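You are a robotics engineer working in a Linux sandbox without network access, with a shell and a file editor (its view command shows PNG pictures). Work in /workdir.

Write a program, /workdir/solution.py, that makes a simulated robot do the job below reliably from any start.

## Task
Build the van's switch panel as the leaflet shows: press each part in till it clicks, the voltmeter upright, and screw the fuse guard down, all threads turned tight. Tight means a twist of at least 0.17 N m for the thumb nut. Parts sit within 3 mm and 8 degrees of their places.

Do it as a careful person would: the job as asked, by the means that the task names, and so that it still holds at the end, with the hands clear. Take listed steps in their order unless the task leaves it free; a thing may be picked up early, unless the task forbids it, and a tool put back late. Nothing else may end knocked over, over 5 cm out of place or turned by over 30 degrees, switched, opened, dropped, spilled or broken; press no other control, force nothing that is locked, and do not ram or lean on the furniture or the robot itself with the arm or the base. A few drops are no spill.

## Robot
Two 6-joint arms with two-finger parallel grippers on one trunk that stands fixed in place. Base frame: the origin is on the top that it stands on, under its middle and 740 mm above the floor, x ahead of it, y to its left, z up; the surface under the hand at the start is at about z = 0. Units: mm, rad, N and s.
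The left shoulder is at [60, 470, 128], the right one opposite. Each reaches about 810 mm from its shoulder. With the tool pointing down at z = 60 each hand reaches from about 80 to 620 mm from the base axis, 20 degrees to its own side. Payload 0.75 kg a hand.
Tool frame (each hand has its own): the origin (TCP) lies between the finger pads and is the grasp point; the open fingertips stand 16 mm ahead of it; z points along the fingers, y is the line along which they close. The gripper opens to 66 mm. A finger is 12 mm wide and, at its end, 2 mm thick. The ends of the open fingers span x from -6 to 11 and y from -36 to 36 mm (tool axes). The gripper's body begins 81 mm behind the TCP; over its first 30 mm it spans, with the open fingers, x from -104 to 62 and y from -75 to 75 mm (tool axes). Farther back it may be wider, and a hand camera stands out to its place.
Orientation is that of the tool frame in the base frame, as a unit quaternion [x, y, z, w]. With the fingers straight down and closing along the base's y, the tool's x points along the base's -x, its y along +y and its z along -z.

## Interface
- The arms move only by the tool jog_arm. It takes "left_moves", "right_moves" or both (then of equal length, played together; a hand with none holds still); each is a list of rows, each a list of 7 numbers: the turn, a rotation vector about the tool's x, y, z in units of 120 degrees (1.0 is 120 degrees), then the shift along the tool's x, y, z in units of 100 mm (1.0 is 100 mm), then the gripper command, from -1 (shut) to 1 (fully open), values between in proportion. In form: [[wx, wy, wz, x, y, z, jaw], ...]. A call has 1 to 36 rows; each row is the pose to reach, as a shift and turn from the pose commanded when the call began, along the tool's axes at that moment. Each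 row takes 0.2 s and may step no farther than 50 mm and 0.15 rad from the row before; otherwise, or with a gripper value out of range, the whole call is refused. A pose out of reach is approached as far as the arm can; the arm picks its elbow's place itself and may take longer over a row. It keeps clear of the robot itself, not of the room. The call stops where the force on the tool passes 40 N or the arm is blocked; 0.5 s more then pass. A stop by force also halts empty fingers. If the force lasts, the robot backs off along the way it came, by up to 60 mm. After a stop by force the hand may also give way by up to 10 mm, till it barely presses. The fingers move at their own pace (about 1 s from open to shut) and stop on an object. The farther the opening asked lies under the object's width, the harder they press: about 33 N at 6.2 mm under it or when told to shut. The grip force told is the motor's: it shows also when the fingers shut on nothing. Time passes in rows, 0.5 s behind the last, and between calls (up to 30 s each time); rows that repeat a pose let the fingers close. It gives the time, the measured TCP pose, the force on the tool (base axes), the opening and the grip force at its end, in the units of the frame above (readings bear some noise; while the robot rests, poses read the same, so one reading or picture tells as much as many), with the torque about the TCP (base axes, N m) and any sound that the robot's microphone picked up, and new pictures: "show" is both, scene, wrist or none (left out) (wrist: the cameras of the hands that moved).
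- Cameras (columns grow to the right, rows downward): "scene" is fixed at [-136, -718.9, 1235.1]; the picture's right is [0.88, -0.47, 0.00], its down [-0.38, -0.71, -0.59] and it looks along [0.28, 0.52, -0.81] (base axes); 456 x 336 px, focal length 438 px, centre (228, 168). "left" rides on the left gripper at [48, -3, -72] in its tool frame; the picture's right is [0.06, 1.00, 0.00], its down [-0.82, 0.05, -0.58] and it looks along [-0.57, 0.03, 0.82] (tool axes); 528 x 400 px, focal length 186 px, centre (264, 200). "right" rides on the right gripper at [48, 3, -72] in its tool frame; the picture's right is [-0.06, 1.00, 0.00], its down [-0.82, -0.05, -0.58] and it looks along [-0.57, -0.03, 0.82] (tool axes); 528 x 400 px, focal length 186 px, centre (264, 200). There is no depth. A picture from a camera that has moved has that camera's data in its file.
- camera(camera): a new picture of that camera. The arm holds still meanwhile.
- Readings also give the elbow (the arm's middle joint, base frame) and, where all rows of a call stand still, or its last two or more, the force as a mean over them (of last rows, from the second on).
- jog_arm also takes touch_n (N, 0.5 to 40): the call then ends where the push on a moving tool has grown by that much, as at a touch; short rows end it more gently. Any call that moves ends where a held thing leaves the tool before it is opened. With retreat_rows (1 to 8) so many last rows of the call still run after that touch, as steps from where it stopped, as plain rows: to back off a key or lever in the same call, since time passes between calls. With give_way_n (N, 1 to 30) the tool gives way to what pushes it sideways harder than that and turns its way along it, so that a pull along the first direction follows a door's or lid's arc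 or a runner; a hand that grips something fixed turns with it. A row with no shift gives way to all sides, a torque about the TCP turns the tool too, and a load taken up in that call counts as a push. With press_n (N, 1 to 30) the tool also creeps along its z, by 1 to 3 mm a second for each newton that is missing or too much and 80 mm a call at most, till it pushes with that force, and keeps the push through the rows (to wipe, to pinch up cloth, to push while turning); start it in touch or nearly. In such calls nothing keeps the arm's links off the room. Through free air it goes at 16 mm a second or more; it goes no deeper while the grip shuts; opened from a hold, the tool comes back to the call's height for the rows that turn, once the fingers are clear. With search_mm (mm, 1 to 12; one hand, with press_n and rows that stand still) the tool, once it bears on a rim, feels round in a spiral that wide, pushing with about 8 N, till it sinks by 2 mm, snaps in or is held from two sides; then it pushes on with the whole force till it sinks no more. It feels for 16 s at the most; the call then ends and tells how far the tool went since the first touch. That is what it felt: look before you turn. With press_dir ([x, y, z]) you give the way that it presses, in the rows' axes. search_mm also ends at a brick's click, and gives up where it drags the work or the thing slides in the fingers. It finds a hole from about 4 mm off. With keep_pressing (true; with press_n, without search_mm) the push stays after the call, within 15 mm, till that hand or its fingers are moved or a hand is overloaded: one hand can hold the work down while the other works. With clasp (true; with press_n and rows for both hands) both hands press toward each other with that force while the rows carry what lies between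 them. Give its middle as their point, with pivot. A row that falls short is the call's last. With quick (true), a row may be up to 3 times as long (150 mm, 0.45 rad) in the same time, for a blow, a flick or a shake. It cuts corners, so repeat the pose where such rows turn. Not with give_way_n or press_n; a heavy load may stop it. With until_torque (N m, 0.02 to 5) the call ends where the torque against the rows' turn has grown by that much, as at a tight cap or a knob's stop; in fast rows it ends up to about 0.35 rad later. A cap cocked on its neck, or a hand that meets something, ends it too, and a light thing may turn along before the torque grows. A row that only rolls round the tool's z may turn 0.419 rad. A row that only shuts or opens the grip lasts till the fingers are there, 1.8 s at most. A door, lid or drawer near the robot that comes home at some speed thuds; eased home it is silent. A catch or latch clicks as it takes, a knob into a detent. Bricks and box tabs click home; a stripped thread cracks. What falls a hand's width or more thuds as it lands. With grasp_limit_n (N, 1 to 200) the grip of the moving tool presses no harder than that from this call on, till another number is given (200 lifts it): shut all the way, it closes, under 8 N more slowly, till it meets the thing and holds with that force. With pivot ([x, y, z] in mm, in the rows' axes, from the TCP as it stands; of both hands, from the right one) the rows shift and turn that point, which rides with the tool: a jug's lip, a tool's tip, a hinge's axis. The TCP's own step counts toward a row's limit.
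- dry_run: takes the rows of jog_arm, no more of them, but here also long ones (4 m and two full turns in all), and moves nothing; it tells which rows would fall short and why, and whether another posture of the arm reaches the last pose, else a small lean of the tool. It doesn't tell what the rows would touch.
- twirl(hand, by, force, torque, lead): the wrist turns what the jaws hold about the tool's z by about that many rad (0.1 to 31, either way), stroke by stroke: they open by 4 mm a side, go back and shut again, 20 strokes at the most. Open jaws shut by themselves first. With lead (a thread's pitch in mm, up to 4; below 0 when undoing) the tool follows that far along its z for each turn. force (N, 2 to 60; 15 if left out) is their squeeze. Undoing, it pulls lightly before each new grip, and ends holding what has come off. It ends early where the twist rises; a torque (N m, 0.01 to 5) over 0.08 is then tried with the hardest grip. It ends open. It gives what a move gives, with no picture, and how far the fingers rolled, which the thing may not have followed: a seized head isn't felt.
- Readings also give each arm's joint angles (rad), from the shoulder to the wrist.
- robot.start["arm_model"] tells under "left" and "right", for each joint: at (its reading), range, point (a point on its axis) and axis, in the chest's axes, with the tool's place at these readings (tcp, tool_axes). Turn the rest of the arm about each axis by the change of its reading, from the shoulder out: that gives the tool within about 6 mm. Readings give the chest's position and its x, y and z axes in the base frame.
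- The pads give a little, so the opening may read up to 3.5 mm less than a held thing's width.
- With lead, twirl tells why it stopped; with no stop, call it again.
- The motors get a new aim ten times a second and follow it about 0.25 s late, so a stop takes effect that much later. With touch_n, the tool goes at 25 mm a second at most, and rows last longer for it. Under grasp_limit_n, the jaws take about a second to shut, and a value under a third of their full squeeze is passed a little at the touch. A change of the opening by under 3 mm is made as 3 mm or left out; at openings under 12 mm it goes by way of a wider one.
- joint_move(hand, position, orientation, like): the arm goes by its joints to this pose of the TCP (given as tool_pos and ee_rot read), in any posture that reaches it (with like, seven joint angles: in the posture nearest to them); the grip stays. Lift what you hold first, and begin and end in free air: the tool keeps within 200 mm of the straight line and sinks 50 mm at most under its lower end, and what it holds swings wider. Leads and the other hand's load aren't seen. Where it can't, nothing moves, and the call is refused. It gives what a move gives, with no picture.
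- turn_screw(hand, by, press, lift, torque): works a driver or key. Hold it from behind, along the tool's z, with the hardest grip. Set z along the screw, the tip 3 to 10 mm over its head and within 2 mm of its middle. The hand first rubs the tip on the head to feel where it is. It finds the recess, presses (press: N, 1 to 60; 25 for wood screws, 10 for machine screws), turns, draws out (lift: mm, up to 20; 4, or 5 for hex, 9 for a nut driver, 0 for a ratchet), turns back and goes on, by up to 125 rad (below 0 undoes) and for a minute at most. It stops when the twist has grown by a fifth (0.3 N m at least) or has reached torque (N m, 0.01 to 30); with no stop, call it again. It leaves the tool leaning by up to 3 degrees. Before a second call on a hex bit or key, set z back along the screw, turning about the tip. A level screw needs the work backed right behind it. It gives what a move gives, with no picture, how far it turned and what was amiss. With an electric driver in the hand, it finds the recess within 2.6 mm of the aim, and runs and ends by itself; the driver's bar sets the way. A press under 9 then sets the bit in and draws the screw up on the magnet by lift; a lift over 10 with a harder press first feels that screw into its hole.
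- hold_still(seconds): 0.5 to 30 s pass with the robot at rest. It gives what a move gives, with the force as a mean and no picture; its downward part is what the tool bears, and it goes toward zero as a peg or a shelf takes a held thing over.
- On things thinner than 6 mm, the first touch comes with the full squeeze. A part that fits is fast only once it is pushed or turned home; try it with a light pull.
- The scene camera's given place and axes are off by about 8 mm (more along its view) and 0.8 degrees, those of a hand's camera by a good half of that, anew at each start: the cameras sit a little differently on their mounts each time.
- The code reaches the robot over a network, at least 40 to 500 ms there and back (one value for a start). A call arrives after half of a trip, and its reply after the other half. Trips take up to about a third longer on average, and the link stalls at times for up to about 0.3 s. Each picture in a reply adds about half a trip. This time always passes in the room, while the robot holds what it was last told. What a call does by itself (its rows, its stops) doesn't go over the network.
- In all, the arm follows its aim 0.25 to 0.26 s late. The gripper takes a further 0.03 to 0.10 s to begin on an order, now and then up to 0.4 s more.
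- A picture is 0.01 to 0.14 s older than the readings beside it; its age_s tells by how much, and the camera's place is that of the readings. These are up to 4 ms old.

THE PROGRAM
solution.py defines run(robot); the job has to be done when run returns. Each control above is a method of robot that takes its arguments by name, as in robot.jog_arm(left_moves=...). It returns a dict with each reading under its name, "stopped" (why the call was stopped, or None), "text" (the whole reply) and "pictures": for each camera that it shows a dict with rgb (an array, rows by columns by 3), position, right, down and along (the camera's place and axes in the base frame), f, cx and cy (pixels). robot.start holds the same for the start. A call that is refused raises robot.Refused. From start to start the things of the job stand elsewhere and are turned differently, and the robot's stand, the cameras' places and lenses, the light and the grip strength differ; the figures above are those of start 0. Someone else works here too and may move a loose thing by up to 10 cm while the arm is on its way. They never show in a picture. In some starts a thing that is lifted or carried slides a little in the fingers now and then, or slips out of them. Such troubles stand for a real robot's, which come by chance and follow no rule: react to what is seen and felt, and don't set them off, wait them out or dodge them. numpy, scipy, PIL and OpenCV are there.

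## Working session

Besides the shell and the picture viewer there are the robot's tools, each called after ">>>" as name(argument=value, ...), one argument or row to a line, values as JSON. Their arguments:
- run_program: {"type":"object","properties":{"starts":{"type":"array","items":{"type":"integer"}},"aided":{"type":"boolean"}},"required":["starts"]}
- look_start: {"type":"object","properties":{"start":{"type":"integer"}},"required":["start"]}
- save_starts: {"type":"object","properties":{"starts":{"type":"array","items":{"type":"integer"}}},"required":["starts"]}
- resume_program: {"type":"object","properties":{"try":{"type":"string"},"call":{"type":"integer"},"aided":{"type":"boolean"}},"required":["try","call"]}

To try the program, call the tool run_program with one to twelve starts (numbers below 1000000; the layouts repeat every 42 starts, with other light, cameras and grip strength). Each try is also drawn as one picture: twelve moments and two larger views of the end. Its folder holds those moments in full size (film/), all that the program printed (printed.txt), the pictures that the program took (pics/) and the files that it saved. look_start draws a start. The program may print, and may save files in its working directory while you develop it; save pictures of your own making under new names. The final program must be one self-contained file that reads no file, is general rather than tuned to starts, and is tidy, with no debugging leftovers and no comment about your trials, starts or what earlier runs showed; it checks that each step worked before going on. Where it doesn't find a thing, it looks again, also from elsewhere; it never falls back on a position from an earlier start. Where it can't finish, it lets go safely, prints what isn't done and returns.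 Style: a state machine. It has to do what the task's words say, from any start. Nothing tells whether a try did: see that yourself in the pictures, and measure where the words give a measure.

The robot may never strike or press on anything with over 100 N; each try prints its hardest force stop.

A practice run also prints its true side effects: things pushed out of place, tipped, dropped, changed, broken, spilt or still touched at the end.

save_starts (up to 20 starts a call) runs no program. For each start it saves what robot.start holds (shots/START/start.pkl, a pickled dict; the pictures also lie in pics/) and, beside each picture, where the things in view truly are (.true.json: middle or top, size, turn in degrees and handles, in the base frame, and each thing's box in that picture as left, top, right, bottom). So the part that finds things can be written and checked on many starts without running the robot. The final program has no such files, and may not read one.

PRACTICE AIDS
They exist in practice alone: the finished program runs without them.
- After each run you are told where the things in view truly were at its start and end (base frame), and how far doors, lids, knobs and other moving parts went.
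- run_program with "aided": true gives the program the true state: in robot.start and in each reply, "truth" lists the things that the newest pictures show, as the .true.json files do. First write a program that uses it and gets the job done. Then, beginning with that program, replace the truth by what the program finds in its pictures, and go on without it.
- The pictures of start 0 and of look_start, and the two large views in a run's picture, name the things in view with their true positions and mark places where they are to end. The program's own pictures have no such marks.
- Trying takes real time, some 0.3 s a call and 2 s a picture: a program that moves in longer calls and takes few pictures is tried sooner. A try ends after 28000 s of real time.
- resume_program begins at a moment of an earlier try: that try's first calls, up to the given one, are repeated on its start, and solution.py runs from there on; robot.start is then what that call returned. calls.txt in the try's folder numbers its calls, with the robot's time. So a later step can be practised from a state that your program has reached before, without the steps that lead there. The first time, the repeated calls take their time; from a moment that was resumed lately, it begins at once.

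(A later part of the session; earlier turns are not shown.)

```bash
cd /workdir && cat exp/fz.py exp/full.py build.py dev.py lg.sh
```

```text
import os
START=int(os.getcwd().split('start')[-1])
NUTS=(0,1,8,10)
rng=np.random.default_rng(START)
def T(part,place):
    s=dev.truth(part,place); return s
def ttilt(part,place):
    try: return float(T(part,place).split('tilt')[-1])
    except: return 0
class Exp(Job):
    trial=START
    def choose(self):
        if not getattr(self,'cut',0):
            self.cut=1
            keep=('guard','nut') if START in NUTS else ('fuse',)
            for p in self.bench.parts:
                if p.kind not in keep: p.done=True
        return Job.choose(self)
    def check_grip(self,look):
        if self.part.kind!='fuse': return Job.check_grip(self,look)
        if not self.holding(): raise Setback('it has left the fingers')
        part,expected=self.part,self.held_place()
        place,q=fit_in_hand(part,expected,look); ch=difference(expected,place)
        dev.fit('hand',part,place,look,q,ch,self.arm.opening)
        pickle.dump(dict(expected=expected,name=part.name,view=look.view.id),open(f'f/{look.view.id:03d}.pkl','wb'))
        if length(ch[:3])<.02 and q>FAINT_FIT: self.hold(replace(self.grasp,tool=inverse(place)@look.view.tool))
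        return True
    def off(self): return (inverse(self.goal)@self.held_place())[:3,3]
    def tip(self): return carry(self.held_place(),(0,0,-9.5))
    def at(self,x,y,h,tilt=0):
        c=shift(7.2,0,-9.5); return self.goal@shift(x,y,h)@c@turn_deg(1,tilt)@inverse(c)@self.grasp.tool
    def land(self,x,y,F,tilt=0):
        arm=self.arm; e=self.part.entry
        arm.glide(self.at(x,y,e+2,tilt),4); arm.settle(self.at(x,y,e+2,tilt))
        arm.push([self.at(x,y,h,tilt) for h in (e+.8,e-.4,e-.4,e-.4,e-.4)],self.tip(),(0,0,0,F/2,F))
        return self.note('land',tilt)
    def note(self,w,tilt=0):
        o=(inverse(self.goal)@self.arm.tool@inverse(self.at(0,0,0,tilt))@self.goal@shift(0,0,-9.5))[:3,3]+(0,0,9.5); self.o=o
        log('  ',w,o,self.arm.force); return o[2]
    def leg(self,a,b,F,tilt=0,h=None):
        n=int(length(np.subtract(b,a))/.35)+1
        self.arm.push([self.at(*p,self.part.entry-.4 if h is None else h,tilt) for p in np.linspace(a,b,n+1)[1:]],self.tip(),F)
        return self.note('leg',tilt)
    def peck_in(self):
        arm,part=self.arm,self.part; e=part.entry; base=self.goal
        for k in range(6):
            m=self.trial%4; F=(2.5,4.5)[self.trial//4%2]; self.trial+=1
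            bias=rng.normal(size=2)*.4*(k>0); self.goal=base@shift(*bias,0); n=1
            if m==0:
                for n,p in enumerate(PECKS[:7],1):
                    h=self.land(*p,F)
                    if h<e-1.5: break
            elif m==1:
                h=self.land(0,0,F); pts=[(0,0),(0,1.4),(.4,-1.6),(-.6,2),(1.2,-2),(-1.2,2)]
                for n,(a,b) in enumerate(itertools.pairwise(pts),1):
                    if h<e-1.5: break
                    h=self.leg(a,b,F)
            elif m==2:
                h=self.land(-1.5,0,F,8); pts=[(-1.5,0),(-1.5,1.4),(-1.5,-1.6),(-1.5,2.2),(-1.5,-2.4)]
                for n,(a,b) in enumerate(itertools.pairwise(pts),1):
                    if h<e-1.2: break
                    h=self.leg(a,b,F,8)
                if h<e-1.2:
                    y=self.o[1]; h=self.leg((-1.5,y),(1,y),F,8,h)
                    arm.push([self.at(0,y,h,t) for t in (6,4,2,0)],self.tip(),F); h=self.note('untilt')
            else:
                h=self.land(0,0,F)
                if h>e-1.5:
                    n=2; arm.feel_in(3,F); dev.reply(arm); h=self.note('search')
            if h<e-1.5:
                arm.push([self.at(0,self.o[1],h-1)]*2,self.tip(),4); h=self.note('centre')
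            self.look(); t=ttilt(part,self.held_place())
            log('TRIAL',m,F,'n',n,'h',round(h,1),'tilt',t,'bias',bias,'end',self.o,arm.name,round(self.grasp.tilt),self.grasp.tool[2,0]>0,T(part,self.held_place()))
            if k==5 and h<5: return h
            arm.relax(); self.back_off((0,0,12)); self.goal=base
            if not self.holding(): raise Setback('left')
            arm.glide(self.at(0,0,e+HOVER),4); self.look(); t=ttilt(part,self.held_place()); log('lifted',T(part,self.held_place()))
            if t>5: break
        self.insertions=3
        return 99
    def insert(self):
        if self.part.kind=='nut':
            q=self.arm.posture(self.goal@self.grasp.tool); s=self.arm.linkage.sense
            self.goal=self.goal@turn(2,s*(q[5]+s*2.75))
        return Job.insert(self)
    def tw(self,w,t):
        a=self.arm; log('  ',w,'twist',round(t,3),'lag',round(np.degrees(a.aim[5]-a.joints[5])*a.linkage.sense,2),'q6',round(a.joints[5],3),(a.tool[:3,3]-self.goal[:3,3]),a.force,a.opening,a.sounds)
    def screw(self):
        arm,part=self.arm,self.part; e=part.entry; s=arm.linkage.sense
        at=lambda h,a=0: self.goal@shift(0,0,h)@turn(2,-a)@self.grasp.tool
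        arm.glide(at(e+2),4); arm.settle(at(e+2))
        p=self.goal[:3,3]
        arm.push([at(h) for h in (e+.5,e-1,e-1,e-1,e-1)],p,(0,0,0,2,4)); log('land',self.off(),arm.force)
        h=self.off()[2]
        arm.push([at(h-.5-a/6.3,a) for a in np.linspace(0,5.5,45)],p,3); log('turned',self.off(),arm.force,arm.moment); self.look(); log(T(part,self.goal))
        h=self.off()[2]; arm.glide(at(h+3.5,5.5),2); log('pull',self.off(),arm.force)
        if self.off()[2]>h+2.2: raise Setback('not on the thread')
        arm.glide(at(h,5.5),2); arm.relax(); arm.set_jaw(35); self.hold(None)
        tool=self.goal@grasp_at(shift(0,0,-1),0,25,0).tool
        q=arm.posture_near(tool,arm.joints); q[5]=-2.75*s; tool=arm.tool_at(q); tool[:3,3]=carry(self.goal,(0,0,15))
        lim=(6,9,12,16)[NUTS.index(START)]
        def regrip(lim):
            arm.set_jaw(35); arm.roll(-2.75-s*arm.aim[5]); arm.glide(tool); arm.settle(tool); arm.set_jaw(0,grasp_limit_n=lim); self.tw('grip',-arm.moment@arm.tool[:3,2])
        free=[]
        for k in range(10):
            regrip(lim)
            t=arm.roll(5.5); self.tw('stroke',t); free.append(t)
            if k>1 and t>min(free)+.09: break
        self.look(); log(T(part,self.goal))
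        regrip(200)
        for k in range(16 if part.name=='right nut' else 7):
            t=arm.roll(.02 if k<8 else .06); self.tw('step',t)
        arm.relax(); arm.set_jaw(35); self.back_off((0,0,30)); self.look(); log(T(part,self.goal))
        return self.done
import pickle
def run(robot):
    robot=dev.Rec(robot); job=Exp(robot); dev.G['_g']['Exp']=Exp
    dev.STATE['stop']=lambda j,n: (dev.STATE.get('t') or 0)>1000
    try: job.run(job.calibrate)
    finally: dev.save()
def run(robot):
    robot=dev.Rec(robot); job=Job(robot)
    try: job.run(job.calibrate)
    finally: dev.save()
import glob,sys,re
raw=''.join(open(f).read() for f in sorted(glob.glob('/workdir/src/*.py'))).rstrip()+'\n'
clean=re.sub(r'(?m)^ *#dev .*\n','',raw); devsrc=re.sub(r'(?m)^( *)#dev ',r'\1',raw)
open('/workdir/core.py','w').write(clean)
if len(sys.argv)>1 and sys.argv[1]=='final': open('/workdir/solution.py','w').write(clean)
elif len(sys.argv)>1:
    open('/workdir/solution.py','w').write(devsrc+'\n\nimport sys\nsys.path.insert(0,"/workdir")\nimport dev\nlog=dev.log\ndev.hook(globals())\n'+open('/workdir/exp/'+sys.argv[1]+'.py').read())
"""development hooks: logging of views, truth"""
import pickle,numpy as np,cv2,os,time,glob
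np.set_printoptions(linewidth=200,suppress=True,precision=2)
VIEWS=[]; STATE={'truth':{},'tag':'','n':0}
class Rec:
    def __init__(s,r): s.r=r; s.start=r.start; s.Refused=r.Refused; s.note(r.start); STATE['start']={k:v for k,v in r.start.items()}; os.makedirs('v',exist_ok=True)
    def note(s,rep):
        if rep.get('truth'): STATE['truth']=rep['truth']
    def __getattr__(s,n):
        f=getattr(s.r,n)
        def g(**k):
            rep=f(**k); s.note(rep); STATE['n']+=1; STATE['t']=rep.get('t',STATE.get('t')); return rep
        return g
def hook(G):
    V=G['View']; init=V.__init__
    def new(self,picture,arm):
        init(self,picture,arm); self.id=len(VIEWS)
        cv2.imwrite(f'v/{self.id:03d}.png',np.asarray(picture['rgb'])[...,::-1],[cv2.IMWRITE_PNG_COMPRESSION,1])
        VIEWS.append(dict(id=self.id,arm=arm.name,joints=self.joints,opening=self.opening,f=self.focal,tool=self.tool,camera=self.camera,tag=STATE['tag'],truth=STATE['truth'],call=STATE['n'],cal=(arm.offsets.copy(),arm.mount_error.copy(),arm.base.copy(),arm.given_mount)))
    V.__init__=new
def tag(t): STATE['tag']=t
def save(**k): pickle.dump(dict(views=VIEWS,**k),open('dev.pkl','wb'))
def load(run):
    run=sorted(glob.glob(f"/workdir/runs/{run}*"))[0]; d=pickle.load(open(run+'/dev.pkl','rb')); d['dir']=run; return d
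def arm_of(name,cal):
    import core
    class R: start=pickle.load(open('/workdir/shots/0/start.pkl','rb'))
    a=core.Arm(R,name,[]); a.offsets,a.mount_error,a.base,a.given_mount=cal; return a
def view(d,i,cal=None):
    import core
    v=d['views'][i]; a=arm_of(v['arm'],cal or v['cal']); a.joints=v['joints']; a.opening=v['opening']
    V=core.View(dict(rgb=cv2.imread(f"{d['dir']}/v/{i:03d}.png")[...,::-1],f=v['f'],cx=264.,cy=200.),a); V.id=i; V.truth=v['truth']; V.tag=v['tag']; return V
def log(*a): print(*a,file=open('log.txt','a'))

def mark(name,arms,bench,**extra):
    st=dict(arms={a.name:{k:v for k,v in vars(a).items() if k not in('robot','linkage','reply','sightings')} for a in arms},parts=[{k:v for k,v in vars(p).items() if k in('place','done','dial','seat')} for p in bench.parts],foot=bench.foot,start=STATE['start'],extra=extra,truth=STATE['truth'])
    pickle.dump(st,open(f'mark_{name}.pkl','wb')); log('MARK',name,'call',STATE['n'])
def restore(G,robot,path):
    st=pickle.load(open(glob.glob('/workdir/runs/'+path)[0],'rb')); STATE['start']=st['start']; STATE['truth']=st['truth']
    class R: start=st['start']
    arms=[]
    for n,v in st['arms'].items():
        a=G['Arm'](R,n); vars(a).update(v); a.robot=robot; a.take_readings(robot.start); arms.append(a)
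    b=G['Bench'](st['foot']); b.foot=st['foot']
    for p,v in zip(b.parts,st['parts']): vars(p).update(v)
    return arms,b,st['extra']

# ---- job-level hooks
import io,sys
G={}
_hook=hook
def hook(g): G.update(g); G['_g']=g; _hook(g)
class _P(pickle.Pickler):
    def persistent_id(s,o):
        if isinstance(o,Rec): return 'robot'
        if isinstance(o,type) and G['_g'].get(o.__name__) is o and o.__module__ not in('collections','builtins') and not o.__module__.startswith('scipy'): return 'class '+o.__name__
    def reducer_override(s,o):
        c=type(o)
        if G['_g'].get(c.__name__) is c and c.__module__!='collections' and not c.__module__.startswith('scipy'):
            v=dict(vars(o))
            if c.__name__=='Arm': v.pop('reply',None); v['sightings']=[]
            if c.__name__=='Part': v={k:x for k,x in v.items() if k not in('hull','undersides','balls')}
            return _new,(c,),v
        return NotImplemented
def _new(c): return object.__new__(c)
def state(job,st):
    n=st.__name__; STATE['tag']=(job.part.name if job.part else '')+' '+n
    log(f"== {n} [{job.part.name if job.part else ''}] call {STATE['n']} t {STATE.get('t')} cpu {time.process_time():.0f} view {len(VIEWS)}")
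    os.makedirs('m',exist_ok=True)
    if not os.path.exists(f"m/{STATE['n']}.pkl"):
        with open(f"m/{STATE['n']}.pkl",'wb') as f: _P(f).dump(dict(job=job,state=n,truth=STATE['truth']))
    if STATE.get('stop') and STATE['stop'](job,n): raise SystemExit
def unpickle(path,robot,g):
    class U(pickle.Unpickler):
        def persistent_load(s,p): return robot if p=='robot' else g.get(p[6:],g['Job'])
    return U(open(glob.glob(path)[0],'rb')).load()
def resume(robot,run,call):
    g=G['_g']; d=unpickle(f'/workdir/runs/{run}*/m/{call}.pkl',robot,g); job=d['job']; STATE['n']=call; STATE['truth']=d['truth']
    for a in job.arms: a.take_readings(robot.start)
    fresh=g['Bench'](np.mean([a.base for a in job.arms],axis=0)); job.bench.fixed=fresh.fixed
    for p,f in zip(job.bench.parts,fresh.parts):
        for k,v in vars(f).items():
            if k not in('place','dial','done','decoys') or k not in vars(p): setattr(p,k,v)
    return job,getattr(job,d['state'])
NAMES={'rocker':'rocker module','fuse':'blade fuse','nut':'thumb nut','knob':'dimmer knob','guard':'fuse guard','voltmeter':'voltmeter','charger':'charging module','outlet':'outlet module'}
def truth(part,place):
    T=STATE['truth']
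    if not T: return ''
    for t in T:
        if t['name'] in('switch console','switch kit board'): STATE['O']=np.array([340,t['centre'][1],0])
    if 'O' not in STATE: return ''
    T=[t for t in T if t['name']==NAMES.get(part.kind,NAMES.get(part.name))]
    if not T: return ''
    t=min(T,key=lambda t:np.linalg.norm(t['centre']-STATE['O']-place[:3,3])); return f"truth {t['centre']-STATE['O']} yaw {t['yaw']} tilt {t['tilt']}"
def draw(part,P,look,size=150):
    from crop import crop
    import copy
    g=G['_g'] if G else vars(__import__('core')); carry=g['carry']
    V=copy.copy(look.view); V.rgb=look.rgb.clip(0,255); im,f=crop(V,P[:3,3],1.3*np.linalg.norm(part.half[1:] if part.round else part.half),size*(2 if part.kind=='guard' else 1)); im=(255*(im/255.)**.7).astype(np.uint8)
    eye=(g['inverse'](P)@V.camera)[:3,3]; pts=np.vstack([s.edges(eye,1.5 if part.kind!='guard' else 3)[0] for s in part.solids]); pts=pts[(1-g['first_hit'](part.solids,eye,pts-eye)[1])*np.linalg.norm(eye)<.5]
    for p in f(V.project(carry(P,pts))): cv2.circle(im,tuple(np.round(p*16).astype(int).clip(-1e6,1e6).astype(int)),7,(0,255,0) if 'red' in part.name or 'orange' in part.name else (0,0,255),-1,cv2.LINE_AA,4)
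    return im
def fit(kind,part,place,looks,quality,*more):
    looks=looks if isinstance(looks,list) else [looks]; os.makedirs('f',exist_ok=True)
    for L in looks:
        try: cv2.imwrite(f'f/{L.view.id:03d}_{kind}_{quality:.2f}.png',draw(part,place,L))
        except Exception as e: pass
    log(kind,f'v{looks[0].view.id if looks else None} q {quality:.2f}',place[:3,3].round(1),*more,truth(part,place))
def parts(bench): log('lost:',[p.name for p in bench.lost()])
def reply(arm,*more):
    r=arm.reply; log('reply',r['stopped'],{k:v for k,v in r.items() if not k.startswith(('left_','right_','chest','stopped')) and k not in('text','t','truth','pictures')},arm.force,arm.opening,*more)
#!/bin/bash
# lg.sh run from to : compact log
sed -n "${2:-1},${3:-9999}p" $(ls -d runs/$1* | head -1)/log.txt | sed -E "s/stopped in row [0-9]+ \((left|right) hand\): //; s/; the commanded pose is now the measured one/ CM/; s/\"(left|right) joints allow a turn about the tool's z of\": \[[^]]*\],? ?//; s/the (left|right) tool went since the first touch/went/; s/ cpu [0-9]+ view [0-9]+//; s/([0-9]\.[0-9]{2})[0-9]+/\1/g; s/  */ /g; s/\[ /[/g; s/ \]/]/g" | grep -v "^== \(choose\|decide\|inspect\|recover\)" | cut -c1-${4:-200}
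```

```bash
cd /workdir && cat src/e_find.py
```

```text
# ----------------------------------------------------------------------------------------------
# Colours
# ----------------------------------------------------------------------------------------------

BACKDROPS = {"table": (160, 160, 160), "mat": (100, 112, 127), "white": (228, 225, 220)}
GREY = (100, 100, 100)
# Each paint is a mix of tones: a colour, the brightness range it shows in, its spread and its share.
PAINTS = {
    "table": [(GREY, 148, 172, 0, 0.7), (GREY, 90, 190, 0, 0.3)],
    "mat": [(BACKDROPS["mat"], 103, 123, 0.1, 0.7), (BACKDROPS["mat"], 60, 140, 0.2, 0.3)],
    "white": [(GREY, 195, 255, 0, 0.75), (GREY, 90, 255, 0, 0.25)],
    "black": [(GREY, 15, 95, 0, 0.9), (GREY, 15, 230, 0, 0.1)],
    "hole": [((60, 48, 25), 0, 60, 0.6, 1)],
    "steel": [(GREY, 50, 255, 0, 0.75), (GREY, 235, 255, 0, 0.25)],
    "wood": [((105, 80, 55), 35, 130, 0.3, 1)],
    "yellow": [((155, 126, 35), 40, 200, 0.18, 1)],
    "green": [((51, 92, 60), 20, 140, 0.22, 1)],
    "red": [((145, 48, 47), 30, 180, 0.22, 1)],
    "blue": [((55, 75, 130), 30, 170, 0.2, 1)],
    "orange": [((185, 116, 52), 60, 230, 0.2, 1)],
    "brown": [((120, 84, 66), 35, 190, 0.22, 1)],
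    "teal": [((54, 120, 122), 40, 200, 0.22, 1)],
    "clear": [((146, 160, 165), 130, 200, 0.3, 0.8), ((130, 137, 145), 125, 255, 0.5, 0.2)],
    "brass": [((130, 101, 42), 35, 200, 0.2, 0.75), ((250, 242, 170), 180, 255, 0.6, 0.25)],
}
PAINT_NAMES = [*PAINTS, "any"]
GLOSSY = ("yellow", "green", "red", "blue", "orange", "brown", "teal")
EVIDENCE = 3.0


def colour_cells(rgb):
    """The cell of the likelihood table for each colour: brightness, red over green, blue over green."""
    red, green, blue = rgb[..., 0], rgb[..., 1], rgb[..., 2]
    light = np.clip((red + green + blue) / 24, 0, 31).astype(np.int32)
    first, second = (np.clip((channel - green) / 3 + 48, 0, 95).astype(np.int32) for channel in (red, blue))
    return (light * 96 + first) * 96 + second


def likelihood_table(glare):
    """For each paint, the log likelihood of each cell, against that of an unknown surface.

    With glare, the bright paints may also show washed out.
    """
    light, first, second = np.meshgrid(np.arange(4, 256, 8), *[np.arange(-142.5, 144, 3)] * 2,
                                       indexing="ij", sparse=True)
    table = []
    for name, tones in PAINTS.items():
        density = 0
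        if glare and name in GLOSSY:
            tones = tones + [(np.add(tones[0][0], 185 - np.mean(tones[0][0])), 125, 245, 0.35, 0.4)]
        for (red, green, blue), darkest, lightest, spread_, share in tones:
            angle = np.arctan2(blue - green, red - green)
            strength = np.hypot(blue - green, red - green) * (3 * light / (red + green + blue)) ** 0.75
            along = first * np.cos(angle) + second * np.sin(angle) - strength
            across = second * np.cos(angle) - first * np.sin(angle)
            noise = 2.5 + 0.012 * light
            wide, narrow = np.hypot(noise, spread_ * strength), np.hypot(noise, 0.07 * strength * (1 + glare))
            outside = np.maximum(np.maximum(darkest - light, light - lightest), 0) / 6
            density = density + share / (wide * narrow * (lightest - darkest + 15)) * (
                1 + ((along / wide) ** 2 + (across / narrow) ** 2 + outside ** 2) / 8) ** -5
        table.append(np.log(density.ravel() * 4e5 + np.exp(-EVIDENCE)))
    return np.array(table + [0 * table[0]], np.float32)


LIKELIHOODS = {glare: likelihood_table(glare) for glare in (False, True)}


def paint_numbers(solids):
    return np.array([PAINT_NAMES.index(solid.paint if solid.paint in PAINTS else "any") for solid in solids])


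class Look:
    """A view in even light, with what the known scene would show at each pixel."""

    def __init__(self, view, scene, glare=False):
        self.view, self.likelihood = view, LIKELIHOODS[glare]
        rows, columns = view.free.shape
        self.grid = np.stack(np.meshgrid(np.arange(1, columns, 2.0), np.arange(1, rows, 2.0)), -1)
        self.rays = view.rays(self.grid)
        self.depth = np.full(self.grid.shape[:2], 1e4, np.float32)
        self.backdrop = np.full(self.grid.shape[:2], PAINT_NAMES.index("any"))
        self.add(scene.bodies)
        self.rgb = view.rgb * self.gain()
        self.cells = colour_cells(cv2.GaussianBlur(self.rgb, (0, 0), 0.5))

    def add(self, bodies):
        """Draws solids into the backdrop."""
        for place, solid in bodies:
            corners = carry(inverse(self.view.camera) @ place, solid.corners())
            if corners[:, 2].max() < 1:
                continue
            pixels = self.view.pixels(corners) / 2 if corners[:, 2].min() > 1 else np.array([(0, 0), (1e3, 1e3)])
            (left, top), (right, bottom) = np.clip([pixels.min(0), pixels.max(0) + 1], 0, 1e3).astype(int)
            window = np.s_[top:bottom, left:right]
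            eye = carry(inverse(place), self.view.camera[:3, 3])
            _, depth = first_hit([solid], eye, self.rays[window] @ place[:3, :3])
            self.backdrop[window][depth < self.depth[window]] = paint_numbers([solid])[0]
            self.depth[window] = np.minimum(self.depth[window], depth)

    def including(self, bodies):
        other = copy.copy(self)
        other.depth, other.backdrop = self.depth.copy(), self.backdrop.copy()
        other.add(bodies)
        return other

    def gain(self):
        """The factor for each pixel and channel that gives the bench and the mat their own colours."""
        wanted = np.array([BACKDROPS.get(name, (0, 0, 0)) for name in PAINT_NAMES], np.float32)[self.backdrop]
        seen = sample(self.view.rgb, self.grid)
        usable = (wanted[..., 0] > 0) & (sample(self.view.free, self.grid) > 0.99)
        ratios = np.log((wanted + 1) / (seen + 1))
        unclipped = usable & (seen.max(2) < 250)
        if unclipped.sum() < 200:
            return np.float32(1)
        light = ratios.mean(2)
        cast = np.median((ratios - light[..., None])[unclipped], axis=0)
        usable &= abs(ratios - light[..., None] - cast).max(2) < 0.07
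        field_ = np.full(light.shape, np.median(light[unclipped]), np.float32)
        for width, tolerance in ((30, 0.5), (14, 0.25), (8, 0.15)):
            weight = (usable & (abs(light - field_) < tolerance)).astype(np.float32)
            field_ += cv2.GaussianBlur((light - field_) * weight, (0, 0), width) / (
                cv2.GaussianBlur(weight, (0, 0), width) + 0.02)
        return np.exp(cv2.resize(field_, self.view.free.shape[::-1])[..., None] + cast).astype(np.float32)

    def at(self, image, pixels, scale=1):
        column, row = np.moveaxis((pixels / scale).astype(int), -1, 0)
        return image[row.clip(0, image.shape[0] - 1), column.clip(0, image.shape[1] - 1)]

    def evidence(self, paints, pixels):
        """From -1 to 1: how much better than the backdrop each of some paints explains each pixel."""
        cells = self.at(self.cells, pixels)
        backdrop = np.max([self.likelihood[self.at(self.backdrop, pixels + offset, 2), cells]
                           for offset in ((-1, -1), (1, 1), (-1, 1), (1, -1))], axis=0)
        return np.array([np.clip((self.likelihood[paint, cells] - backdrop) / EVIDENCE, -1, 1) for paint in paints])

    def open_to(self, points, slack=4.0):
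        """Whether neither the hand nor the scene hides points."""
        seen = carry(inverse(self.view.camera), points)
        pixels = self.view.pixels(seen)
        return ((self.at(self.view.free, pixels) > 0.5) & (seen[..., 2] > 20)
                & (self.at(self.depth, pixels, 2) > seen[..., 2] - slack))


# ----------------------------------------------------------------------------------------------
# Finding a part's pose
# ----------------------------------------------------------------------------------------------

class Match:
    """Scores poses of a part near a spot by how well its paints cover what some looks show there."""

    def __init__(self, part, spot, looks, rays_across=19):
        self.part, self.radius = part, length(part.half[1:] if part.round else part.half)
        self.eyes, self.rays, self.values, self.limits = [], [], [], []
        disc = np.stack(np.meshgrid(*[spread(rays_across)] * 2), -1).reshape(-1, 2)
        disc = disc[np.hypot(*disc.T) < 1] * (self.radius + 5)
        self.cell = (2 * (self.radius + 5) / rays_across) ** 2
        for look in looks:
            eye = look.view.camera[:3, 3]
            ahead = unit(spot - eye)
            right = unit(np.cross(look.view.camera[:3, 1], ahead))
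            points = spot + disc @ [right, np.cross(ahead, right)]
            points = points[look.open_to(points, self.radius + 5)]
            pixels = look.view.project(points)
            values = look.evidence(paint_numbers(part.solids), pixels)
            self.limits.append((look.at(look.depth, pixels, 2) + 2) / ((points - eye) @ look.view.camera[:3, 2]))
            self.eyes.append(eye)
            self.rays.append(points - eye)
            self.values.append(np.vstack([values, 0 * values[:1]]))

    def covered(self, places):
        """For each look, the solid that each ray meets in each pose."""
        for eye, rays, limits in zip(self.eyes, self.rays, self.limits):
            local = ((vectors @ places[:, :3, :3]).astype(np.float32) for vectors in (eye - places[:, None, :3, 3], rays))
            hits, depths = first_hit(self.part.solids, *local)
            yield np.where(depths < limits, hits, -1)

    def scores(self, places):
        return sum(values[hits, np.arange(values.shape[1])].sum(1)
                   for values, hits in zip(self.values, self.covered(places)))

    def middle(self, guess):
        """The point that lies behind the middle of the part's paints in all looks."""
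        normal, right = 0.02 * np.eye(3), 0.02 * guess
        for eye, rays, values in zip(self.eyes, self.rays, self.values):
            weights = np.maximum(values.max(0) - 0.3, 0)
            if weights.sum() > 1:
                ray = unit(weights @ rays)
                across = np.eye(3) - np.outer(ray, ray)
                normal, right = normal + across, right + across @ eye
        return np.linalg.solve(normal, right)

    def quality(self, place):
        """From -1 to 1: how well the paints fit inside the outline, less what is left over around it."""
        inside, left_over, count = 0.0, 0.0, 1e-6
        for values, (hits,) in zip(self.values, self.covered(place[None])):
            inside += values[hits, np.arange(len(hits))].sum()
            left_over += np.maximum(values.max(0) - 0.5, 0)[hits < 0].sum()
            count += (hits >= 0).sum()
        return (inside - left_over) / max(count, 0.6 * self.part.half[0] * self.part.half[1] * 4 / self.cell)

    def search(self, places, spreads, keep=4, brood=24):
        """Improves the best of some resting poses by ever smaller random steps; gives them best first."""
        chance = np.random.default_rng(0)
        places = settled(self.part, places)
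        places = places[np.argsort(-self.scores(places))[:keep]]
        for spread_ in spreads:
            steps = chance.normal(size=(brood, 6)) * spread_
            steps[0] = 0
            tried = settled(self.part, places[:, None] @ np.array([nudge(step) for step in steps]))
            scores = self.scores(tried.reshape(-1, 4, 4)).reshape(len(places), brood)
            order = np.argsort(-scores.max(1))[:max(2, 3 * len(places) // 4)]
            places = tried[order, scores.argmax(1)[order]]
        return places


def settled(part, places):
    """Poses lowered or raised until they rest on what lies under them."""
    places = places.copy()
    places[..., 2, 3] -= part.hover(places)
    return places


def orientations(round_):
    """Turns that come near any way in which a part may lie."""
    turns = []
    for tilt in range(0, 181, 30):
        for yaw in np.linspace(0, 360, max(1, round(14 * np.sin(np.radians(tilt)))), endpoint=False):
            turns += [turn_deg(2, yaw) @ turn_deg(0, tilt) @ turn_deg(2, spin_)
                      for spin_ in ((0,) if round_ else range(0, 180, 30))]
    return np.array(turns)


ORIENTATIONS = {round_: orientations(round_) for round_ in (False, True)}


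def edge_finds(look, part, place, reach):
    """Points on a part's paint edges, the pixels at which the look shows them, and the normals there."""
    view, to_part = look.view, inverse(place) @ look.view.camera
    to_camera, eye = inverse(to_part), to_part[:3, 3]
    points, along = (np.vstack(column) for column in zip(*(solid.edges(eye, 1.5) for solid in part.solids)))
    pixels, tangents, normals = view.across(carry(to_camera, points), along @ to_part[:3, :3])
    _, depth = first_hit(part.solids, eye, points - eye)
    good = ((1 - depth) * length(eye) < 0.5) & look.open_to(carry(place, points))
    sides = []
    for side in (-1, 1):
        hits, _ = first_hit(part.solids, eye, view.rays(pixels + 0.3 * side * normals) @ place[:3, :3])
        backdrop = look.at(look.backdrop, pixels + 1.5 * side * normals, 2)
        sides.append(np.where(hits < 0, backdrop, paint_numbers(part.solids)[hits])[:, None])
        good &= look.at(view.free, pixels + (1 + reach / 2) * side * normals) > 0.5
    steps, before, after = profiles(look.rgb, pixels, tangents, normals, reach)
    leads = [np.tanh((look.likelihood[sides[0], cells] - look.likelihood[sides[1], cells]) / EVIDENCE)
             for cells in (colour_cells(before), colour_cells(after))]
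    change = np.linalg.norm(np.sqrt(after.clip(0)) - np.sqrt(before.clip(0)), axis=-1)
    offsets, strength = strongest(steps, change * np.clip(0.25 + leads[0] - leads[1], 0, 1.25), reach)
    good &= (sides[0] != sides[1])[:, 0]
    found = good & (strength > 0.6)
    return points[found], (pixels + offsets[:, None] * normals)[found], normals[found], good.sum()


def refine(part, place, looks, reaches=(4, 3, 2, 1.5), spreads=(0.3, 0.3, 0.3, 8, 8, 8), frame=None):
    """Moves a pose until the part's edges lie on those in the looks; gives it and the share that do.

    Each look may be off by a fraction of a pixel. The spreads tell how far the part may turn
    about a frame's axes and shift along them.
    """
    expected, slips = place, np.zeros((len(looks), 2))
    pivot = np.eye(4) if frame is None else inverse(place) @ frame
    axes, lever = pivot[:3, :3].T, np.cross(np.eye(3), pivot[:3, 3]).T
    weighted = np.block([[axes, 0 * axes], [axes @ lever, axes]]) / np.array(spreads)[:, None]
    trust = block_diag(weighted.T @ weighted, np.eye(slips.size) / 0.4 ** 2)
    for reach in reaches:
        finds = [edge_finds(look, part, place, reach) for look in looks]
        for _ in range(3):
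            rows, errors = [], []
            for i, (look, (points, pixels, normals, _)) in enumerate(zip(looks, finds)):
                to_camera = inverse(look.view.camera) @ place
                seen = carry(to_camera, points)
                slopes = look.view.slopes(seen, normals) @ to_camera[:3, :3]
                rows.append(np.c_[np.cross(points, slopes), slopes, np.kron(np.eye(len(looks))[i], normals)])
                errors.append(((pixels - look.view.pixels(seen) - slips[i]) * normals).sum(1))
            rows, errors = np.vstack(rows), np.concatenate(errors)
            weights = 1 / (1 + (2.5 * errors / reach) ** 2) ** 2
            pull = trust @ np.r_[difference(place, expected), -slips.ravel()]
            step = np.linalg.solve(rows.T @ (rows * weights[:, None]) + trust, rows.T @ (weights * errors) + pull)
            place, slips = place @ nudge(step), slips + step[6:].reshape(-1, 2)
    return place, np.exp(-(errors / 0.8) ** 2).sum() / (sum(find[3] for find in finds) + 10)


def fit_near(part, spot, looks):
    """The resting pose near a spot that fits the looks best, and its quality."""
    if not looks:
        return shift(*spot), 0.0
    for _ in range(2):
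        spot = Match(part, spot, looks).middle(spot)
    match, fine = Match(part, spot, looks), Match(part, spot, looks, 36)
    spreads = [np.r_[[0.16] * 3, [match.radius / 8] * 3] * scale for scale in (1, 0.8, 0.6, 0.4)]
    starts = shift(*spot) @ ORIENTATIONS[part.round]
    tilts = np.digitize(starts[:, 2, 2], (-0.8, 0.8))
    found = [match.search(starts[tilts == tilt], spreads, 8 if tilt == 1 else 3) for tilt in range(3)]
    places = [*found[1][:2], *(settled(part, part.toppled(places[0])) for places in found)]
    return polish(part, places, looks, fine)


def polish(part, places, looks, match):
    """The best of some poses and of their near rivals, refined, and its quality."""
    best = max((judge(part, place, looks, match) for place in places), key=lambda fit: fit[1])
    if best[1] > 0.1:
        level = part.toppled(best[0])
        rivals = [level, level @ turn_deg(0, 180), best[0] @ turn_deg(0, 180),
                  best[0] @ shift(0, 0, 4), best[0] @ shift(0, 0, -4)]
        best = max([best] + [judge(part, settled(part, rival), looks, match) for rival in rivals], key=lambda fit: fit[1])
    return best


def judge(part, place, looks, match):
    """A pose refined, and from -1 to 1 how well its paints, its edges and its footing fit."""
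    place, edges = refine(part, place, looks)
    footing = 0.05 * np.clip(abs(part.hover(place)) - 1.5, 0, 4) + 0.02 * np.clip(part.wobble(place) - 6, 0, 6)
    return place, (match.quality(place) + edges) / 2 - footing


def best_fit(part, looks, guesses):
    """The best of some guesses (handicap, pose, spreads, frame of the spreads), refined, and its quality."""
    match, fits = Match(part, guesses[0][1][:3, 3], looks, 36), []
    for handicap, place, spreads, frame in guesses:
        place, edges = refine(part, place, looks, spreads=spreads, frame=frame)
        fits.append((place, (edges if part.kind == "guard" else (match.quality(place) + edges) / 2) - handicap))
    return max(fits, key=lambda fit: fit[1])


def fit_at_rest(part, place, looks):
    """A resting part's pose corrected by looks. On level ground it can only lie on an underside."""
    spreads = (0.02, 0.02, 0.1, 4, 4, 0.5)
    if part.on_level_ground(place) and part.wobble(place) < 8 and abs(part.hover(place)) < 2.5 and place[2, 3] < FACE:
        place, spreads = settled(part, part.toppled(place)), (0.002, 0.002, 0.1, 4, 4, 0.05)
    return best_fit(part, looks, [(0, place, spreads, shift(*place[:3, 3]))])


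def fit_in_hand(part, place, look):
    """A held part's pose, which may have turned or slid between the pads, and the fit's quality.

    One picture tells little about depth, so that stays as it was unless the part has clearly moved.
    """
    pads, camera = look.view.tool @ shift(PAD_MIDDLE, 0, FINGERTIP - 4), look.view.camera
    ahead = unit(place[:3, 3] - camera[:3, 3])
    right = unit(np.cross(camera[:3, 1], ahead))
    sight = pose(np.array([right, np.cross(ahead, right), ahead]).T, place[:3, 3])
    guesses = [(0, place, (0.003, 0.003, 0.01, 0.4, 0.25, 0.03), sight)]
    for angle, out in ((0, 0), (0, 3), (0, 7), (-15, 0), (15, 0), (-35, 0), (35, 0)):
        slid = pads @ shift(0, 0, out) @ turn_deg(1, angle) @ inverse(pads) @ place
        guesses.append((0.14 + abs(angle) / 600, slid, (0.03, 0.1, 0.05, 3, 0.5, 3), pads))
    return best_fit(part, [look], guesses)


def fit_at_seat(part, seat, looks, heights):
    """The pose of a part that stands in its seat at one of some heights."""
    return best_fit(part, looks, [(0, shift(0, 0, height) @ seat, (0.04, 0.04, 0.02, 0.7, 0.7, 2), seat) for height in heights])


def dial_marks():
    """Points on the dark marks of the voltmeter's face, with x towards the top of its scale."""
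    def stroke(start, end):
        return np.linspace(start, end, int(2 * length(np.subtract(end, start))) + 1)

    def ray(degrees, inner, outer):
        return carry(turn_deg(2, degrees), stroke((inner, 0, 0), (outer, 0, 0)))

    marks = [ray(15 * i, 12.3, 13.7) for i in range(-8, 9)] + [ray(120, -1.5, 11.5)]
    marks += [stroke((-11.7, 0, 0), (-6.2, y, 0)) for y in (-2.2, 2.2)]
    marks += [ray(60 * i, 8.3, 8.3) + stroke((-1, y, 0), (1, y, 0)) for i in range(-2, 2) for y in (-1.1, 1.1)]
    return np.vstack(marks)


DIAL_MARKS, DIAL_PITCH = dial_marks(), 0.25


def read_dial(part, place, looks):
    """The angle in degrees from the voltmeter's x to the top of its scale; None if that is not seen."""
    steps = np.arange(-20, 20, DIAL_PITCH)
    grid = np.stack([*np.meshgrid(steps, steps), np.full((len(steps),) * 2, part.half[2])], -1)
    angles, scores = np.arange(0, 360, 1.0), []
    marks = np.array([carry(turn_deg(2, angle), DIAL_MARKS)[:, :2] for angle in angles])
    offsets = np.stack(np.meshgrid(*[np.arange(-3, 3.1, 0.4)] * 2), -1).reshape(-1, 1, 1, 2)
    for look in looks:
        if unit(look.view.camera[:3, 3] - place[:3, 3]) @ place[:3, 2] > 0.5:
            green = sample(look.rgb[..., 1], look.view.project(carry(place, grid)))
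            paper = cv2.morphologyEx(green, cv2.MORPH_CLOSE, np.ones((11, 11)))
            dark = np.minimum(1 - green / (paper + 1), 0.4) * (paper > 0.6 * np.median(paper[50:-50, 50:-50]))
            dark = ((dark - cv2.GaussianBlur(dark, (0, 0), 8)) * look.open_to(carry(place, grid))).astype(np.float32)
            scores.append(sample(dark, (marks + offsets - steps[0]) / DIAL_PITCH + 0.5).mean(2).max(0))
    if not scores:
        return None
    scores = gaussian_filter1d(np.sum(scores, axis=0), 1, mode="wrap")
    best = angles[scores.argmax()]
    #dev log('dial scores', scores.max().round(3), (scores[abs(wrap(angles - best, 360)) > 25].max() / scores.max()).round(2))
    return float(best) if scores[abs(wrap(angles - best, 360)) > 25].max() < 0.8 * scores.max() else None
```

```bash
cd /workdir && cat src/e_survey.py src/c_scene.py
```

```text
# ----------------------------------------------------------------------------------------------
# Keeping track of the parts
# ----------------------------------------------------------------------------------------------

MAP_PITCH = 4.0
MAP = np.stack(np.meshgrid(np.arange(-340, 260, MAP_PITCH), np.arange(-590, 590, MAP_PITCH), [0.0],
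                           indexing="ij"), -1)[:, :, 0]
MAP[..., 2] = floor_height(MAP + (0, 0, 100))
FAINT_FIT, GOOD_FIT = 0.12, 0.3


def paint_maps(paints, looks, height):
    """For each paint, the mean evidence of it at a height above each spot of the bench."""
    points = MAP + (0, 0, height)
    total, count = np.zeros((len(paints), *MAP.shape[:2])), np.full(MAP.shape[:2], 0.3)
    for look in looks:
        seen = look.open_to(points) & (np.linalg.norm(points - look.view.camera[:3, 3], axis=-1) < 480)
        total[:, seen] += look.evidence([PAINT_NAMES.index(paint) for paint in paints], look.view.project(points[seen]))
        count += seen
    return total / count


def peaks(image, least, apart):
    """The map's cells at which an image has its high points, highest first."""
    tops = (image >= cv2.dilate(image, np.ones((2 * apart + 1,) * 2))) & (image > least)
    return sorted(map(tuple, np.argwhere(tops)), key=lambda cell: -image[cell])


def nearest_looks(looks, spot, count=4):
    seeing = [look for look in looks if look.open_to(spot[None], 15)[0]]
    return sorted(seeing, key=lambda look: length(look.view.camera[:3, 3] - spot))[:count]


def find_guard(part, looks):
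    """The clear guard's pose, by a search for a strip of its size, and the fit's quality."""
    shown = paint_maps(["clear"], looks, 18)[0].clip(-0.4, 1)
    x, y = np.meshgrid(*[np.arange(-32, 33) * MAP_PITCH] * 2, indexing="ij")
    found = []
    for yaw in np.radians(np.arange(0, 180, 3)):
        along, across = abs(x * np.cos(yaw) + y * np.sin(yaw)), abs(y * np.cos(yaw) - x * np.sin(yaw))
        strip, around = ((along < GUARD[0] / 2 + extra) & (across < GUARD[1] / 2 + extra) for extra in (0, 12))
        score = cv2.filter2D(shown, -1, (1.0 * strip - 0.5 * (around & ~strip)) / strip.sum())
        cell = np.unravel_index(score.argmax(), score.shape)
        found.append((score[cell], shift(*MAP[cell] + (0, 0, 9)) @ turn(2, yaw)))
    return fit_guard(part, settled(part, max(found, key=lambda item: item[0])[1]), looks)


def fit_guard(part, place, looks):
    """The guard's pose near a given one, and the fit's quality."""
    ends = [carry(place, (x, 0, 9)) for x in (-80, 0, 80)]
    looks = list({id(look): look for end in ends for look in nearest_looks(looks, end, 3)}.values())
    if not looks:
        return place, 0.0
    return max((refine(part, place @ shift(x, 0, 0), looks, (6, 4, 4, 3, 2, 1.5), spreads=(0.01, 0.1, 0.1, 10, 10, 3))
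                for x in (-14, -7, 0, 7, 14)), key=lambda fit: fit[1])


class Bench:
    """The furniture, and the parts as they were last seen."""

    def __init__(self, robot_foot):
        self.fixed = furniture(robot_foot)
        self.parts = kit()

    def bodies(self, *without):
        return [body for part in self.parts if part.place is not None and part not in without for body in part.bodies()]

    def scene(self, *without):
        return Scene(self.fixed + self.bodies(*without))

    def loose(self):
        return [part for part in self.parts if not part.done and part.place is not None]

    def lost(self):
        return [part for part in self.parts if not part.done and part.place is None]

    def looks(self, views):
        return [Look(view, self.scene(*self.loose())) for view in views]

    def amid_others(self, part, looks):
        return [look.including(self.bodies(part)) for look in looks]

    def refit(self, part, looks):
        """A part's pose near where it was last seen, and the fit's quality."""
        looks, spot = self.amid_others(part, looks), part.place[:3, 3]
        if part.kind == "guard":
            return fit_guard(part, part.place, looks)
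        looks = nearest_looks(looks, spot)
        fits = [polish(part, [part.place], looks, Match(part, spot, looks, 36)), fit_near(part, spot, looks)]
        if length((part.place - part.seat)[:2, 3]) < 15:
            fits.append(fit_at_seat(part, part.seat, looks, np.arange(0, part.entry, 4)))
        return max(fits, key=lambda fit: fit[1])

    def confirm(self, part, looks):
        """Corrects a part's pose by close looks; it is lost if they show nothing or another part there."""
        place, quality = self.refit(part, looks)
        #dev dev.fit('close', part, place, self.amid_others(part, looks), quality, place[:3, 3] - part.place[:3, 3], round(lean(place[:3, 2])))
        if quality < GOOD_FIT:
            part.decoys.append(part.place[:3, 3])
        part.place = place if quality > GOOD_FIT else None
        looks = self.amid_others(part, looks)
        for other in self.parts:
            if part.place is not None and not other.done and other.kind == part.kind != "nut" and other is not part:
                if judge(other, place, looks, Match(other, place[:3, 3], looks, 36))[1] > quality + 0.04:
                    #dev log('it is the', other.name)
                    part.place, other.place = other.place, place
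                    return self.confirm(other, looks)

    def review(self, looks, *besides):
        """Marks as lost the parts that are no longer where some looks should show them."""
        for part in self.loose():
            spot = part.place[:3, 3]
            near = [look for look in nearest_looks(self.amid_others(part, looks), spot)
                    if length(look.view.camera[:3, 3] - spot) < 280]
            if part not in besides and len(near) > 1 and part.kind != "guard":
                if Match(part, spot, near).quality(part.place) < 0.1:
                    place, quality = self.refit(part, looks)
                    #dev log('review', part.name, round(quality, 2), place[:3, 3] - spot)
                    part.place = place if quality > GOOD_FIT else None

    def discover(self, looks, least):
        """Finds lost parts among what the looks show and the known things do not explain."""
        looks = [look.including(self.bodies()) for look in looks]
        for kinds in (("rocker", "module"), ("nut", "knob"), ("fuse",)):
            wanted = [part for part in self.lost() if part.kind in kinds]
            for quality, part, place in sorted(self.candidates(wanted, looks), key=lambda fit: -fit[0]):
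                if quality > least and part.place is None and self.unclaimed(part, place[:3, 3]):
                    #dev log('found', part.name, round(quality, 2), place[:3, 3], round(lean(place[:3, 2])))
                    part.place = place
                    for look in looks:
                        look.add(part.bodies())
        for part in self.lost():
            if part.kind == "guard":
                place, quality = find_guard(part, looks)
                #dev log('found', part.name, round(quality, 2), place[:3, 3], round(lean(place[:3, 2])))
                part.place = place if quality > least else None

    def unclaimed(self, part, spot):
        """Whether a spot is neither another part's nor one where a close look did not show this part."""
        return (all(length(other.place[:3, 3] - spot) > 9 + other.half[1] for other in self.loose())
                and sum(length(decoy - spot) < 15 for decoy in part.decoys) < 2)

    @staticmethod
    def candidates(parts, looks):
        """Fits of some parts at the spots that show most of their colours: (quality, part, pose)."""
        fits = []
        for colour, kind in sorted({(part.colour, part.kind) for part in parts}):
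            alike = [part for part in parts if (part.colour, part.kind) == (colour, kind)]
            size, paints = alike[0].half[2], [colour] + ["white"] * (colour == "black" and kind == "module")
            heights = (4, 10) if kind == "fuse" else (size, 2 * size)
            layers = [cv2.GaussianBlur(paint_maps(paints, looks, height).max(0).clip(0), (0, 0), size / 2 / MAP_PITCH)
                      for height in heights]
            for cell in peaks(np.max(layers, axis=0), 0.12, 4)[:2 + 2 * len(alike)]:
                spot = MAP[cell] + (0, 0, heights[np.argmax([layer[cell] for layer in layers])])
                for part in alike:
                    place, quality = fit_near(part, spot, nearest_looks(looks, spot))
                    fits.append((quality, part, place))
        return fits


def console_error(look, point):
    """By how much the console, near a point, lies off where the arm's readings put it."""
    view = look.view
    heights = view.camera[2, 3] + look.depth * look.rays[..., 2]
    clear = cv2.resize((heights < FACE + 1).astype(np.uint8), view.free.shape[::-1]) * view.free
    found = sight_marks(view, FACE_MARKS, view.camera, clear, 3)
    if found is None:
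        return np.zeros(3)
    camera, spread_ = found
    seen = carry(inverse(camera), point)
    slopes = camera[:3, :3] @ np.c_[np.cross(np.eye(3), seen).T, np.eye(3)]
    return np.linalg.solve(np.eye(3) + slopes @ spread_ @ slopes.T / 0.8 ** 2, carry(view.camera, seen) - point)


# ----------------------------------------------------------------------------------------------
# What is in the way
# ----------------------------------------------------------------------------------------------

FULL_OPENING, FINGERTIP, PAD_MIDDLE = 66.0, 16.0, 3.0
SIDE_MARGIN = 1.5


def finger_balls():
    """Balls (x, y, z, radius) that cover the finger on the +y side, with y counted from its pad."""
    balls = []
    for back in (0, 3, 6, 10, 15, 21, 28, 36, 46, 58, 72, 86):
        taper = min(back, 55)
        for x in np.linspace(-2.4 - 0.36 * taper, 8.2 + 0.26 * taper, 4):
            balls += [(x, y, FINGERTIP - back, 0.07 * back) for y in (0.1 * taper, 2.2 + 0.38 * back)]
    return np.array(balls)


def body_balls():
    """Balls that cover the gripper's body, its camera and the wrist, in the tool's frame."""
    blocks = (((-24, 20), (-67, 67), (-92, -89)), ((52, 54), (0, 0), (-86, -80)),
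              ((-96, -30), (-15, 15), (-122, -89)))
    balls = [(*point, 16) for block in blocks
             for point in itertools.product(*(np.linspace(a, b, int((b - a) / 16) + 2) for a, b in block))]
    return np.unique(balls + [(0, 0, z, 55) for z in (-140, -170, -200)], axis=0)


FINGER_BALLS, BODY_BALLS = finger_balls(), body_balls()


def finger_pair(opening):
    finger = FINGER_BALLS + (0, opening / 2, 0, 0)
    return np.vstack([finger, finger * (1, -1, 1, 1)])


def moved(frame, balls):
    return np.c_[carry(frame, balls[:, :3]), balls[:, 3]]


class Scene:
    """Placed solids, to keep clear of and to see things against."""

    def __init__(self, bodies):
        self.bodies = bodies
        self.axes = np.array([place[:3, :3] for place, _ in bodies])
        self.middles = np.array([carry(place, solid.middle) for place, solid in bodies])
        self.round = np.array([isinstance(solid, Drum) for _, solid in bodies])
        self.halves = np.array([solid.half for _, solid in bodies]) + SIDE_MARGIN * (abs(self.axes[:, 2]) < 0.9)

    def gaps(self, points, chosen):
        local = abs(np.matmul(points - self.middles[chosen, None], self.axes[chosen]))
        drums = self.round[chosen]
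        local[drums, :, 0], local[drums, :, 1] = np.hypot(local[drums, :, 0], local[drums, :, 1]), -1e3
        beyond = local - self.halves[chosen, None]
        return np.sqrt((np.maximum(beyond, 0) ** 2).sum(2)) + np.minimum(beyond.max(2), 0)

    def slack(self, balls, enough=20.0):
        """The least gap between any ball and any solid, up to what is enough."""
        middle = balls[:, :3].mean(0, keepdims=True)
        extent = (np.linalg.norm(balls[:, :3] - middle, axis=1) + balls[:, 3]).max()
        near = np.flatnonzero(self.gaps(middle, np.arange(len(self.bodies)))[:, 0] < extent + enough)
        return float((self.gaps(balls[:, :3], near) - balls[:, 3]).min(initial=enough))

    def depths(self, eye, rays):
        """How far along each ray each solid begins."""
        return np.array([first_hit([solid], carry(inverse(place), eye), rays @ place[:3, :3])[1]
                         for place, solid in self.bodies])

    def floor(self, x, y):
        """The height of the topmost surface at a place."""
        return 400 - float(self.depths(np.array([x, y, 400.0]), np.array([[0.0, 0.0, -1.0]])).min(initial=400))
```

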